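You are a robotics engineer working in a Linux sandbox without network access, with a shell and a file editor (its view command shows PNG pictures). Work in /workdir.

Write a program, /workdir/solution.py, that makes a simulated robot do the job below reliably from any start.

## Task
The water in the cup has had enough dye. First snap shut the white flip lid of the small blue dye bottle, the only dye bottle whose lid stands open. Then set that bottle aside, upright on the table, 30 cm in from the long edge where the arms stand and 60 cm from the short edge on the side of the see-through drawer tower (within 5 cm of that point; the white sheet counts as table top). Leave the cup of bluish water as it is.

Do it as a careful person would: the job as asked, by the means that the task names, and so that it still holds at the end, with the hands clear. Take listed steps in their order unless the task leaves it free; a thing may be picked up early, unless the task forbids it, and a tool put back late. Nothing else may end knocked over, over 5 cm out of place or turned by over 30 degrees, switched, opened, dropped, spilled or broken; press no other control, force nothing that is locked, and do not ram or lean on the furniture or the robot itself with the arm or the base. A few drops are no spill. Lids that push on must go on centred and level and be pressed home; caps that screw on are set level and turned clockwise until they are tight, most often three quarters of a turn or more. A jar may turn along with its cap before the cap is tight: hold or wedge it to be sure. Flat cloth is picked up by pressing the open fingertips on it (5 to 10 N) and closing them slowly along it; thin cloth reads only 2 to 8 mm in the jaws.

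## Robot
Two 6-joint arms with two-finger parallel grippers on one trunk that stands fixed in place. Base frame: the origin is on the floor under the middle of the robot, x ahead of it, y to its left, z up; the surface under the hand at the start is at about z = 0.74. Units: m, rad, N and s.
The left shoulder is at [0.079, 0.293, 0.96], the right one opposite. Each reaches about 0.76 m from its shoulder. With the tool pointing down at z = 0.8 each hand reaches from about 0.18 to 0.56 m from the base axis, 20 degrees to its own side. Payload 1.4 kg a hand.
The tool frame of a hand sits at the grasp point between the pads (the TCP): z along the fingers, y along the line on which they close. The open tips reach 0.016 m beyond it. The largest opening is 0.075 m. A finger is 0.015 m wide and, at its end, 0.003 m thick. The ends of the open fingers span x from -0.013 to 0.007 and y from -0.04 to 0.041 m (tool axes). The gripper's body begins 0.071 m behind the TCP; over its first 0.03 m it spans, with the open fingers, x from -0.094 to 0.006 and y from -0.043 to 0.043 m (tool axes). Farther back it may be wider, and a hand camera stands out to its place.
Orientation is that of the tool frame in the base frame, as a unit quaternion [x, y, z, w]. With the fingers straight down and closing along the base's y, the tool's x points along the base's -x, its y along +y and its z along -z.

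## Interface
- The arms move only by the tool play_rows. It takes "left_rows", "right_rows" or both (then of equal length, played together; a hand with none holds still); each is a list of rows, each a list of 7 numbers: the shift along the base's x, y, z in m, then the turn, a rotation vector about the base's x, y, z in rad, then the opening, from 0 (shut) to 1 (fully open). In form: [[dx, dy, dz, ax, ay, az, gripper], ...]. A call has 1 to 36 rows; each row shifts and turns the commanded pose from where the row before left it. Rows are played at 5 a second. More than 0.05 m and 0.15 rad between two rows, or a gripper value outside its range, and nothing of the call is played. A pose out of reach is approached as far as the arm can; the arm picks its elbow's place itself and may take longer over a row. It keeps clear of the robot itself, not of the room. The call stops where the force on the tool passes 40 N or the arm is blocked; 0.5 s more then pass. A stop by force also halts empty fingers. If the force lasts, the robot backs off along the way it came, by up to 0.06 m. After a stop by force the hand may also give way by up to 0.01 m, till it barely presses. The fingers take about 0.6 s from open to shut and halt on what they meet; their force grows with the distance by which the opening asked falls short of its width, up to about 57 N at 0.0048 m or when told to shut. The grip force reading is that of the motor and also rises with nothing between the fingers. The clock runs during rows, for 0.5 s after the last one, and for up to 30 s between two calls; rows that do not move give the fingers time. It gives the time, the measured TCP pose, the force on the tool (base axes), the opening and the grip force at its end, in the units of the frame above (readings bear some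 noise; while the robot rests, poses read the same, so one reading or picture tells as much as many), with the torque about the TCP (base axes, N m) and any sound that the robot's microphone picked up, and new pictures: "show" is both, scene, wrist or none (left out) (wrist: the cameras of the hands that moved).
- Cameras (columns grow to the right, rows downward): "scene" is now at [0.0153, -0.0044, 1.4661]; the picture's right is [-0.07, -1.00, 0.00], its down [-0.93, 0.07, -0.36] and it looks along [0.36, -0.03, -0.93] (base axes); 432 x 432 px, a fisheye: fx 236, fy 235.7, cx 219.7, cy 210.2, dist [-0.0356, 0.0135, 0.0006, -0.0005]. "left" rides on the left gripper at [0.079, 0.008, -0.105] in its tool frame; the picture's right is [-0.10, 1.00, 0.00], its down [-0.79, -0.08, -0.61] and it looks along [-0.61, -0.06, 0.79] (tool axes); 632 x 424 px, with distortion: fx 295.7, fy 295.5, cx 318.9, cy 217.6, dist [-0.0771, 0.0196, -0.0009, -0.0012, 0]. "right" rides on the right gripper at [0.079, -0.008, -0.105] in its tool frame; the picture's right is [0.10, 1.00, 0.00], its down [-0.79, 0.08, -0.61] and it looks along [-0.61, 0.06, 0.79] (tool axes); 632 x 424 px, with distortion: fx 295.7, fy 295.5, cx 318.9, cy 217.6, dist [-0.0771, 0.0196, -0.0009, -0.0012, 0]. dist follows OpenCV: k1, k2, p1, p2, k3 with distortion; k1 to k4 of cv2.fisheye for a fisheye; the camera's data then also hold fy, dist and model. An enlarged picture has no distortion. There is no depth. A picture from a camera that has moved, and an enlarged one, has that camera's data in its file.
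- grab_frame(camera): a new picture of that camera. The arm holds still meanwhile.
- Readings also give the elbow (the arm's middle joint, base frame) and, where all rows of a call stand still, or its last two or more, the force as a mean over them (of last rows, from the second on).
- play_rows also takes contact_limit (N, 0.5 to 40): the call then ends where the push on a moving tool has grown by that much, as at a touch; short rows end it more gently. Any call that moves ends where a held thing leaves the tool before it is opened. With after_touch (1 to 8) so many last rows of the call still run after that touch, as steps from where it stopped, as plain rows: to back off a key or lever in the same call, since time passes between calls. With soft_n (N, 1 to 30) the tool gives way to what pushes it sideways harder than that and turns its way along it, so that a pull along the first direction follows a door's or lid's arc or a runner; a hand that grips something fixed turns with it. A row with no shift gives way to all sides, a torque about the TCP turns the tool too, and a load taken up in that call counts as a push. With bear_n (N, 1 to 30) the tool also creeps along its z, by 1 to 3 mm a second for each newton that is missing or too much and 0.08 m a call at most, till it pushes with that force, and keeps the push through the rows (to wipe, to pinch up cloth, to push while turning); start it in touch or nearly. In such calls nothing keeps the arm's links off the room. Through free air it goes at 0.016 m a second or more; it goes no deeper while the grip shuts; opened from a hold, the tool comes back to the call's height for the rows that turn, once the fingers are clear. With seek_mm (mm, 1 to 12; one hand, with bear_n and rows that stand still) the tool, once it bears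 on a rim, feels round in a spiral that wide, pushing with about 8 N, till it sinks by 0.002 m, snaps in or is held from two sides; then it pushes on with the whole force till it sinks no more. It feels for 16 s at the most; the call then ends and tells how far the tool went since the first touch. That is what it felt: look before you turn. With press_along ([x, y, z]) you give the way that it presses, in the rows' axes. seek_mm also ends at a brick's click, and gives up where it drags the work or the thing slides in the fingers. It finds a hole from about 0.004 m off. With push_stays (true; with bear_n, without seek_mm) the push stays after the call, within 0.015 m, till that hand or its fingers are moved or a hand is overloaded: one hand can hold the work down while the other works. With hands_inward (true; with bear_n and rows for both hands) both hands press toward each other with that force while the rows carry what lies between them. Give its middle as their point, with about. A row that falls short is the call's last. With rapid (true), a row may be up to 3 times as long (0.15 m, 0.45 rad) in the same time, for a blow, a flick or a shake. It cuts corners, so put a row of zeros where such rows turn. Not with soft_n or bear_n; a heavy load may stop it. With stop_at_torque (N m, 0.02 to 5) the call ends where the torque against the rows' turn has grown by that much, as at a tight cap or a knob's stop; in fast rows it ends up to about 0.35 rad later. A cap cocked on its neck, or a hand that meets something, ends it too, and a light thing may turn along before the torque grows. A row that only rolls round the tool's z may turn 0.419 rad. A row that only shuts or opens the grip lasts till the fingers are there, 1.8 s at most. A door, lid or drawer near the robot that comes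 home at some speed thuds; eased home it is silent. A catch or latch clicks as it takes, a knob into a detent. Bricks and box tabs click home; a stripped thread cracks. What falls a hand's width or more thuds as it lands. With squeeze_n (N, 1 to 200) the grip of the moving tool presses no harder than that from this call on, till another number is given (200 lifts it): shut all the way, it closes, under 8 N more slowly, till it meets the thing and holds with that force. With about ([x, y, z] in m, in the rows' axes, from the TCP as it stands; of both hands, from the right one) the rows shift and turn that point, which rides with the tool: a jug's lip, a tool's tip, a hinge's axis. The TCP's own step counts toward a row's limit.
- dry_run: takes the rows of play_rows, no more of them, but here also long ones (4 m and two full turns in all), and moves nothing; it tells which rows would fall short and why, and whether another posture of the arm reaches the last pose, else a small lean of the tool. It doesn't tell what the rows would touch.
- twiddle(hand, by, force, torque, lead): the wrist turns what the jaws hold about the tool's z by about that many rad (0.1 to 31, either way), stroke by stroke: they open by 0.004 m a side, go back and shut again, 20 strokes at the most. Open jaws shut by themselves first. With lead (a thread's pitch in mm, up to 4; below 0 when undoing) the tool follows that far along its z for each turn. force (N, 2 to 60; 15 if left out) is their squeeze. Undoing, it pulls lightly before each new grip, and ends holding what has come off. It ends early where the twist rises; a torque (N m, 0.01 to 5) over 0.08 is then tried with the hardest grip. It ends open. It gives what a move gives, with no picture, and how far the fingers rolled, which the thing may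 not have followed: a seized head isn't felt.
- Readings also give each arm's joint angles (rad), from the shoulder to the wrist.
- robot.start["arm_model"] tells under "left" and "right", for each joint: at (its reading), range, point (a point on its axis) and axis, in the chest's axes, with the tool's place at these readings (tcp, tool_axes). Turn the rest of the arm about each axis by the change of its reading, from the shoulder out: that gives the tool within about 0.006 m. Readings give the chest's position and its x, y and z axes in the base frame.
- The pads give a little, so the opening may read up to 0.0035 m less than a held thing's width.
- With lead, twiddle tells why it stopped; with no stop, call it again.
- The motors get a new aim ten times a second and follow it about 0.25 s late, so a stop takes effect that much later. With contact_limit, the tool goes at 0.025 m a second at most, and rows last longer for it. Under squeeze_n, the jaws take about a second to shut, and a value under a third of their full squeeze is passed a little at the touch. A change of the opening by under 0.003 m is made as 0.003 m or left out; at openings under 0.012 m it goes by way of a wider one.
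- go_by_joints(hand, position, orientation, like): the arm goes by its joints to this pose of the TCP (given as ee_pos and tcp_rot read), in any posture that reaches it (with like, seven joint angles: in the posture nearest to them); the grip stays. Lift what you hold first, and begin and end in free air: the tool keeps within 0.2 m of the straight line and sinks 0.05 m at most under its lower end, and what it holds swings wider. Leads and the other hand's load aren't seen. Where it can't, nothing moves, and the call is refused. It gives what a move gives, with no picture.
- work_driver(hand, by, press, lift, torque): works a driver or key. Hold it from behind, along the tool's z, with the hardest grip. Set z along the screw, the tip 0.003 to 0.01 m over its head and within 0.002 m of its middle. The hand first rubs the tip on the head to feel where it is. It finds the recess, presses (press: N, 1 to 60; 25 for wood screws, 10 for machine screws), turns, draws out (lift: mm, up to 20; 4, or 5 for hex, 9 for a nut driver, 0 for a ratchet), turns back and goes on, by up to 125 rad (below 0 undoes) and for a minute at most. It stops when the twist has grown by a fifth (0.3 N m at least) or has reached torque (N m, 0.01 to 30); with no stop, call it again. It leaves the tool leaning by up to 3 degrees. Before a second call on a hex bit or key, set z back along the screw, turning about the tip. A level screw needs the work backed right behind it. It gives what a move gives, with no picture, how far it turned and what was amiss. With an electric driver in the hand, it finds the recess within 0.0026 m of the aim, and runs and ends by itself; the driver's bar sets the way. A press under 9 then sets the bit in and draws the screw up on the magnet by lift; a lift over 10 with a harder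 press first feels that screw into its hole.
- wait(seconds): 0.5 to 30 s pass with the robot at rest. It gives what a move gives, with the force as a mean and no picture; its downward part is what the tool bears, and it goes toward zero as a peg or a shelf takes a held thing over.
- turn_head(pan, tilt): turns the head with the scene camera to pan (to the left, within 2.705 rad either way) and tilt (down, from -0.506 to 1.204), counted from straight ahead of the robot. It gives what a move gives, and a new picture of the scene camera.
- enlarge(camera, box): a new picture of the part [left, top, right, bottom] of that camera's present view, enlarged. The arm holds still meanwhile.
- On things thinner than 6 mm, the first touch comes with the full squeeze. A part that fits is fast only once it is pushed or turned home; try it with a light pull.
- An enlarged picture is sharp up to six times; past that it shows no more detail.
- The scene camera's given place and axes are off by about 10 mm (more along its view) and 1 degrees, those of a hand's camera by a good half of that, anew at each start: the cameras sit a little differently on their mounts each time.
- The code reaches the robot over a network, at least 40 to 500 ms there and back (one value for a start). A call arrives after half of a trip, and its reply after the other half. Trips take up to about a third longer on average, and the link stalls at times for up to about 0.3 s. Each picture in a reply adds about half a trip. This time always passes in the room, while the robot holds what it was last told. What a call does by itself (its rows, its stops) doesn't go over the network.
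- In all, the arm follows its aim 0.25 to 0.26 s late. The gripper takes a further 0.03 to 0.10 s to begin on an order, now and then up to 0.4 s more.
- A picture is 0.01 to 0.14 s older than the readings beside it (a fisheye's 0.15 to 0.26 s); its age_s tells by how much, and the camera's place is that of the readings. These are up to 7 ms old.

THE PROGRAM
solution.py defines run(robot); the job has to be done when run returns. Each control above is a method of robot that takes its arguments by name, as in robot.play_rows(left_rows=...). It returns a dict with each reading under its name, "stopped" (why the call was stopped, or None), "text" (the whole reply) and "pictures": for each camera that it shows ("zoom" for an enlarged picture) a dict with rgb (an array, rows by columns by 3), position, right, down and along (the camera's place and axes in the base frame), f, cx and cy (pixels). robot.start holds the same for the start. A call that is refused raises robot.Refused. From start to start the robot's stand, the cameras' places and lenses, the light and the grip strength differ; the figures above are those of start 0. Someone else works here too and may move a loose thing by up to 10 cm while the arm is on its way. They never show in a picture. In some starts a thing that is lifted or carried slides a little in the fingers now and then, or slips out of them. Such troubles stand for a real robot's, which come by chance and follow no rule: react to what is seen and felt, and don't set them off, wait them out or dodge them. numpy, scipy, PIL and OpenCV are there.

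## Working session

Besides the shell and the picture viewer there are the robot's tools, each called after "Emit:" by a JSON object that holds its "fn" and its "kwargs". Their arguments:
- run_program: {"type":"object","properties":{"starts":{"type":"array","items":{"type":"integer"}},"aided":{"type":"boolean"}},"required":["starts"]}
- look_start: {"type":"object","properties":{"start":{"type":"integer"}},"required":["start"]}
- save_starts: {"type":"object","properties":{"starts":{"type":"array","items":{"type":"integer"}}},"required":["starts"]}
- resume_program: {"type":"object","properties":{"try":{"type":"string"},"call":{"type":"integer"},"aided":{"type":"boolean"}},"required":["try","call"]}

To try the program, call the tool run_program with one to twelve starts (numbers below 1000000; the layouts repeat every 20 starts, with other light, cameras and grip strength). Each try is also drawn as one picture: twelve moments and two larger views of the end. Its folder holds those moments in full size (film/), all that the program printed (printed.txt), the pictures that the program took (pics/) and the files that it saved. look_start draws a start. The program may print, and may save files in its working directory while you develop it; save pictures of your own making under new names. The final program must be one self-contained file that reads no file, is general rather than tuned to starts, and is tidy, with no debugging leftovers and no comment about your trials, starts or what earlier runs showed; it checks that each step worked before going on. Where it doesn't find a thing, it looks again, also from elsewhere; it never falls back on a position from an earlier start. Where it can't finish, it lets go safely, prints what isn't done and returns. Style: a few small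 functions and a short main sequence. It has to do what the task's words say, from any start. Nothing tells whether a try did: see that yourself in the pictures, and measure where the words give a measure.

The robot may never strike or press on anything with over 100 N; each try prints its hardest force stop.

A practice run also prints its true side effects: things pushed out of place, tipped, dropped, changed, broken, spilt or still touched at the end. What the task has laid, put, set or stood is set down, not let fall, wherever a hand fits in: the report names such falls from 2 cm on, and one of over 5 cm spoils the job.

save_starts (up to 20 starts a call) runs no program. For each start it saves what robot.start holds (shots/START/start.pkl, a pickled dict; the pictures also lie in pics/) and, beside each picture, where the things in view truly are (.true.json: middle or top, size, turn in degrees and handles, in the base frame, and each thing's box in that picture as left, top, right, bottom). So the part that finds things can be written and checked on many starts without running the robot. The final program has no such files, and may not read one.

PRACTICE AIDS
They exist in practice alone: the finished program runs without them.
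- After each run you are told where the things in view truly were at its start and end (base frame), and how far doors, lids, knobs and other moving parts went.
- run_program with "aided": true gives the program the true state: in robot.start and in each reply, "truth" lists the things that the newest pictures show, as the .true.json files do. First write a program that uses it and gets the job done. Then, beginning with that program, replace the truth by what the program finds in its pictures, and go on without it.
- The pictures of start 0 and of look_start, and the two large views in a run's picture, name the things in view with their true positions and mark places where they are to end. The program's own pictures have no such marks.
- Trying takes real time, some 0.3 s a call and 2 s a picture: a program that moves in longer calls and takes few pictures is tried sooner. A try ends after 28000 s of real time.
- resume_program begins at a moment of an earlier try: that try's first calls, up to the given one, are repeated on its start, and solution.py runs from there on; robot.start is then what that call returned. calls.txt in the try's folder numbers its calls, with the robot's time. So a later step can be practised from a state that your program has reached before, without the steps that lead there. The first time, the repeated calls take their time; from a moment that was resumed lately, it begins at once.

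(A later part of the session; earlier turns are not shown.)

View /workdir/view/a.png

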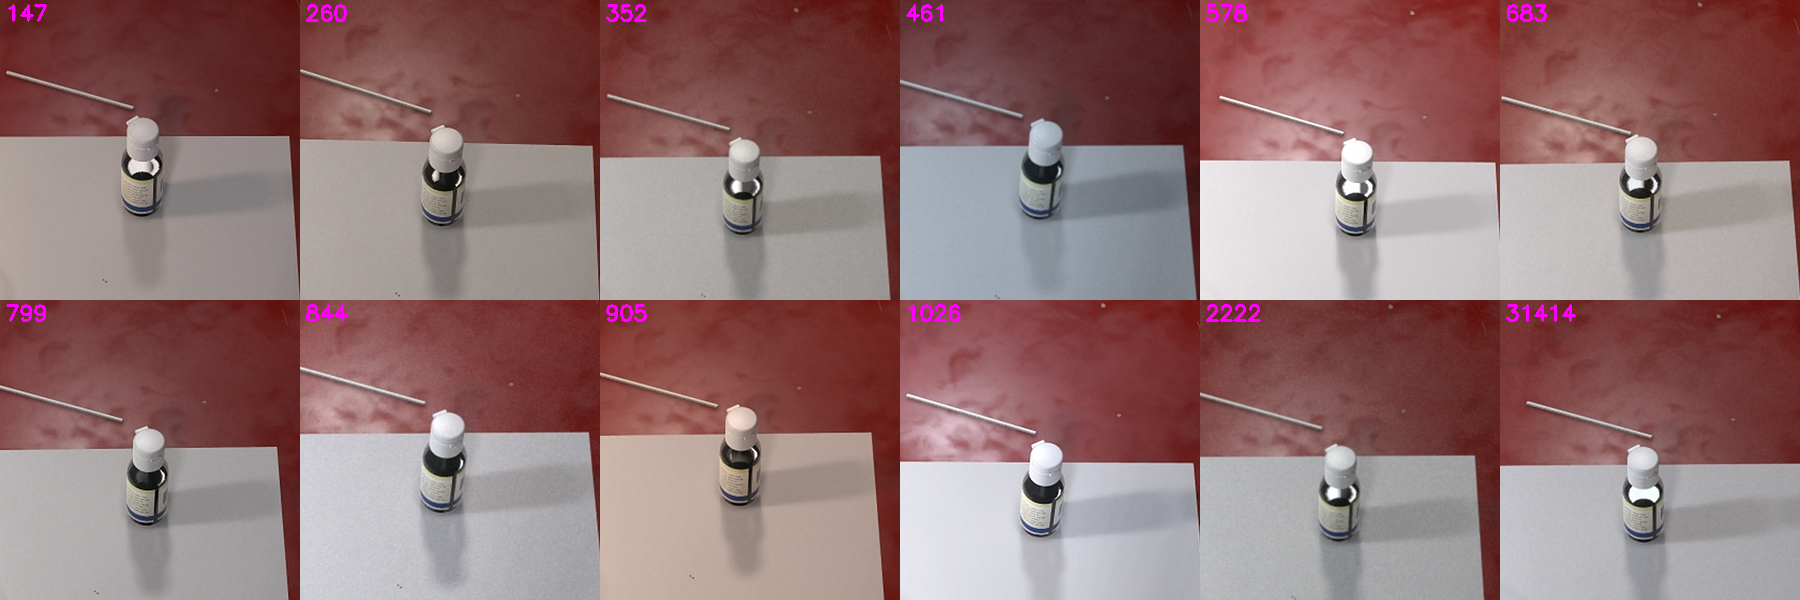

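View /workdir/runs/027_start578/film.png

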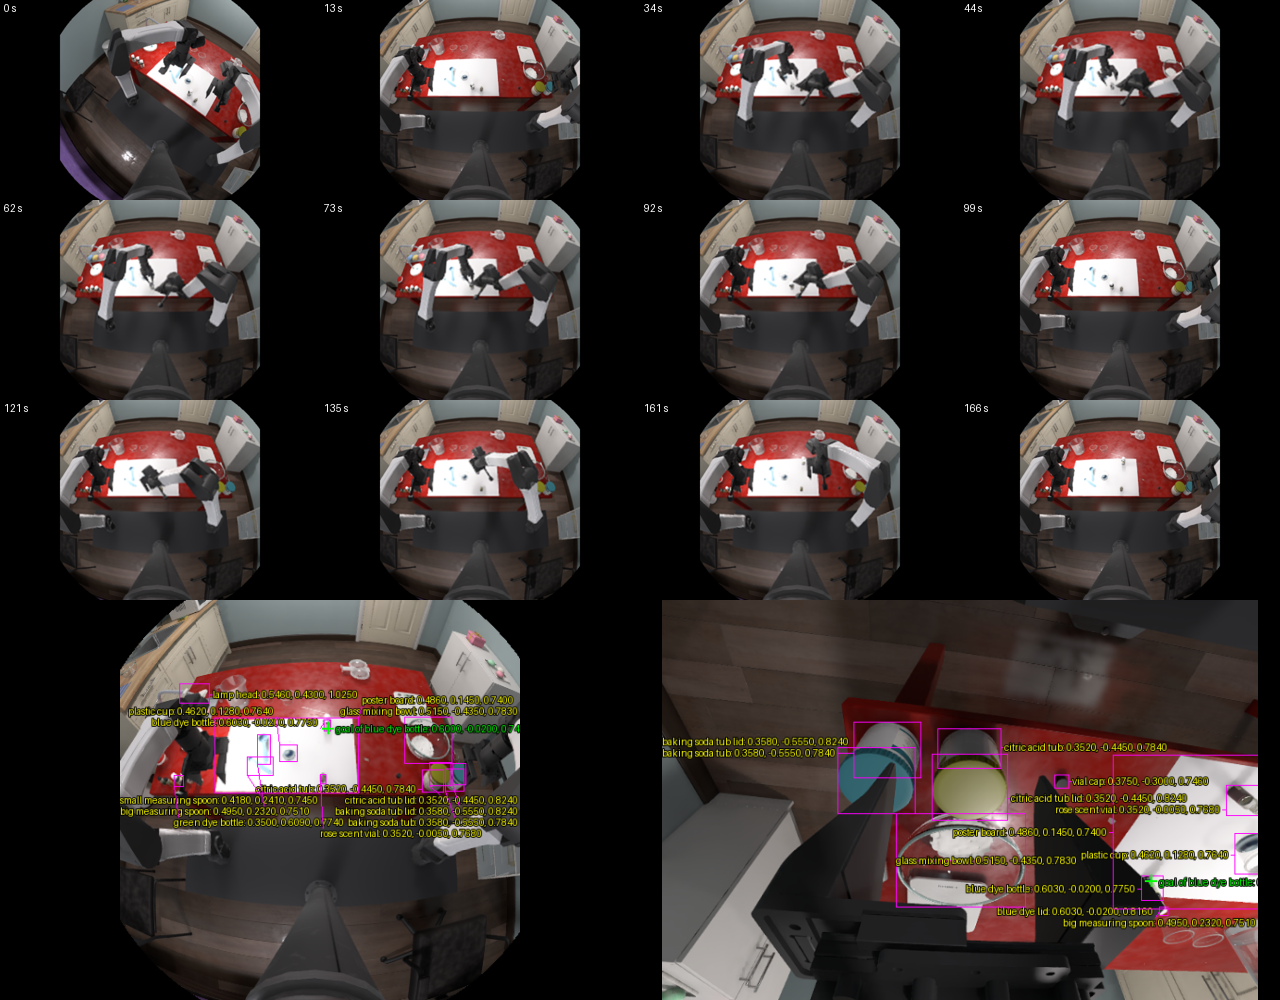

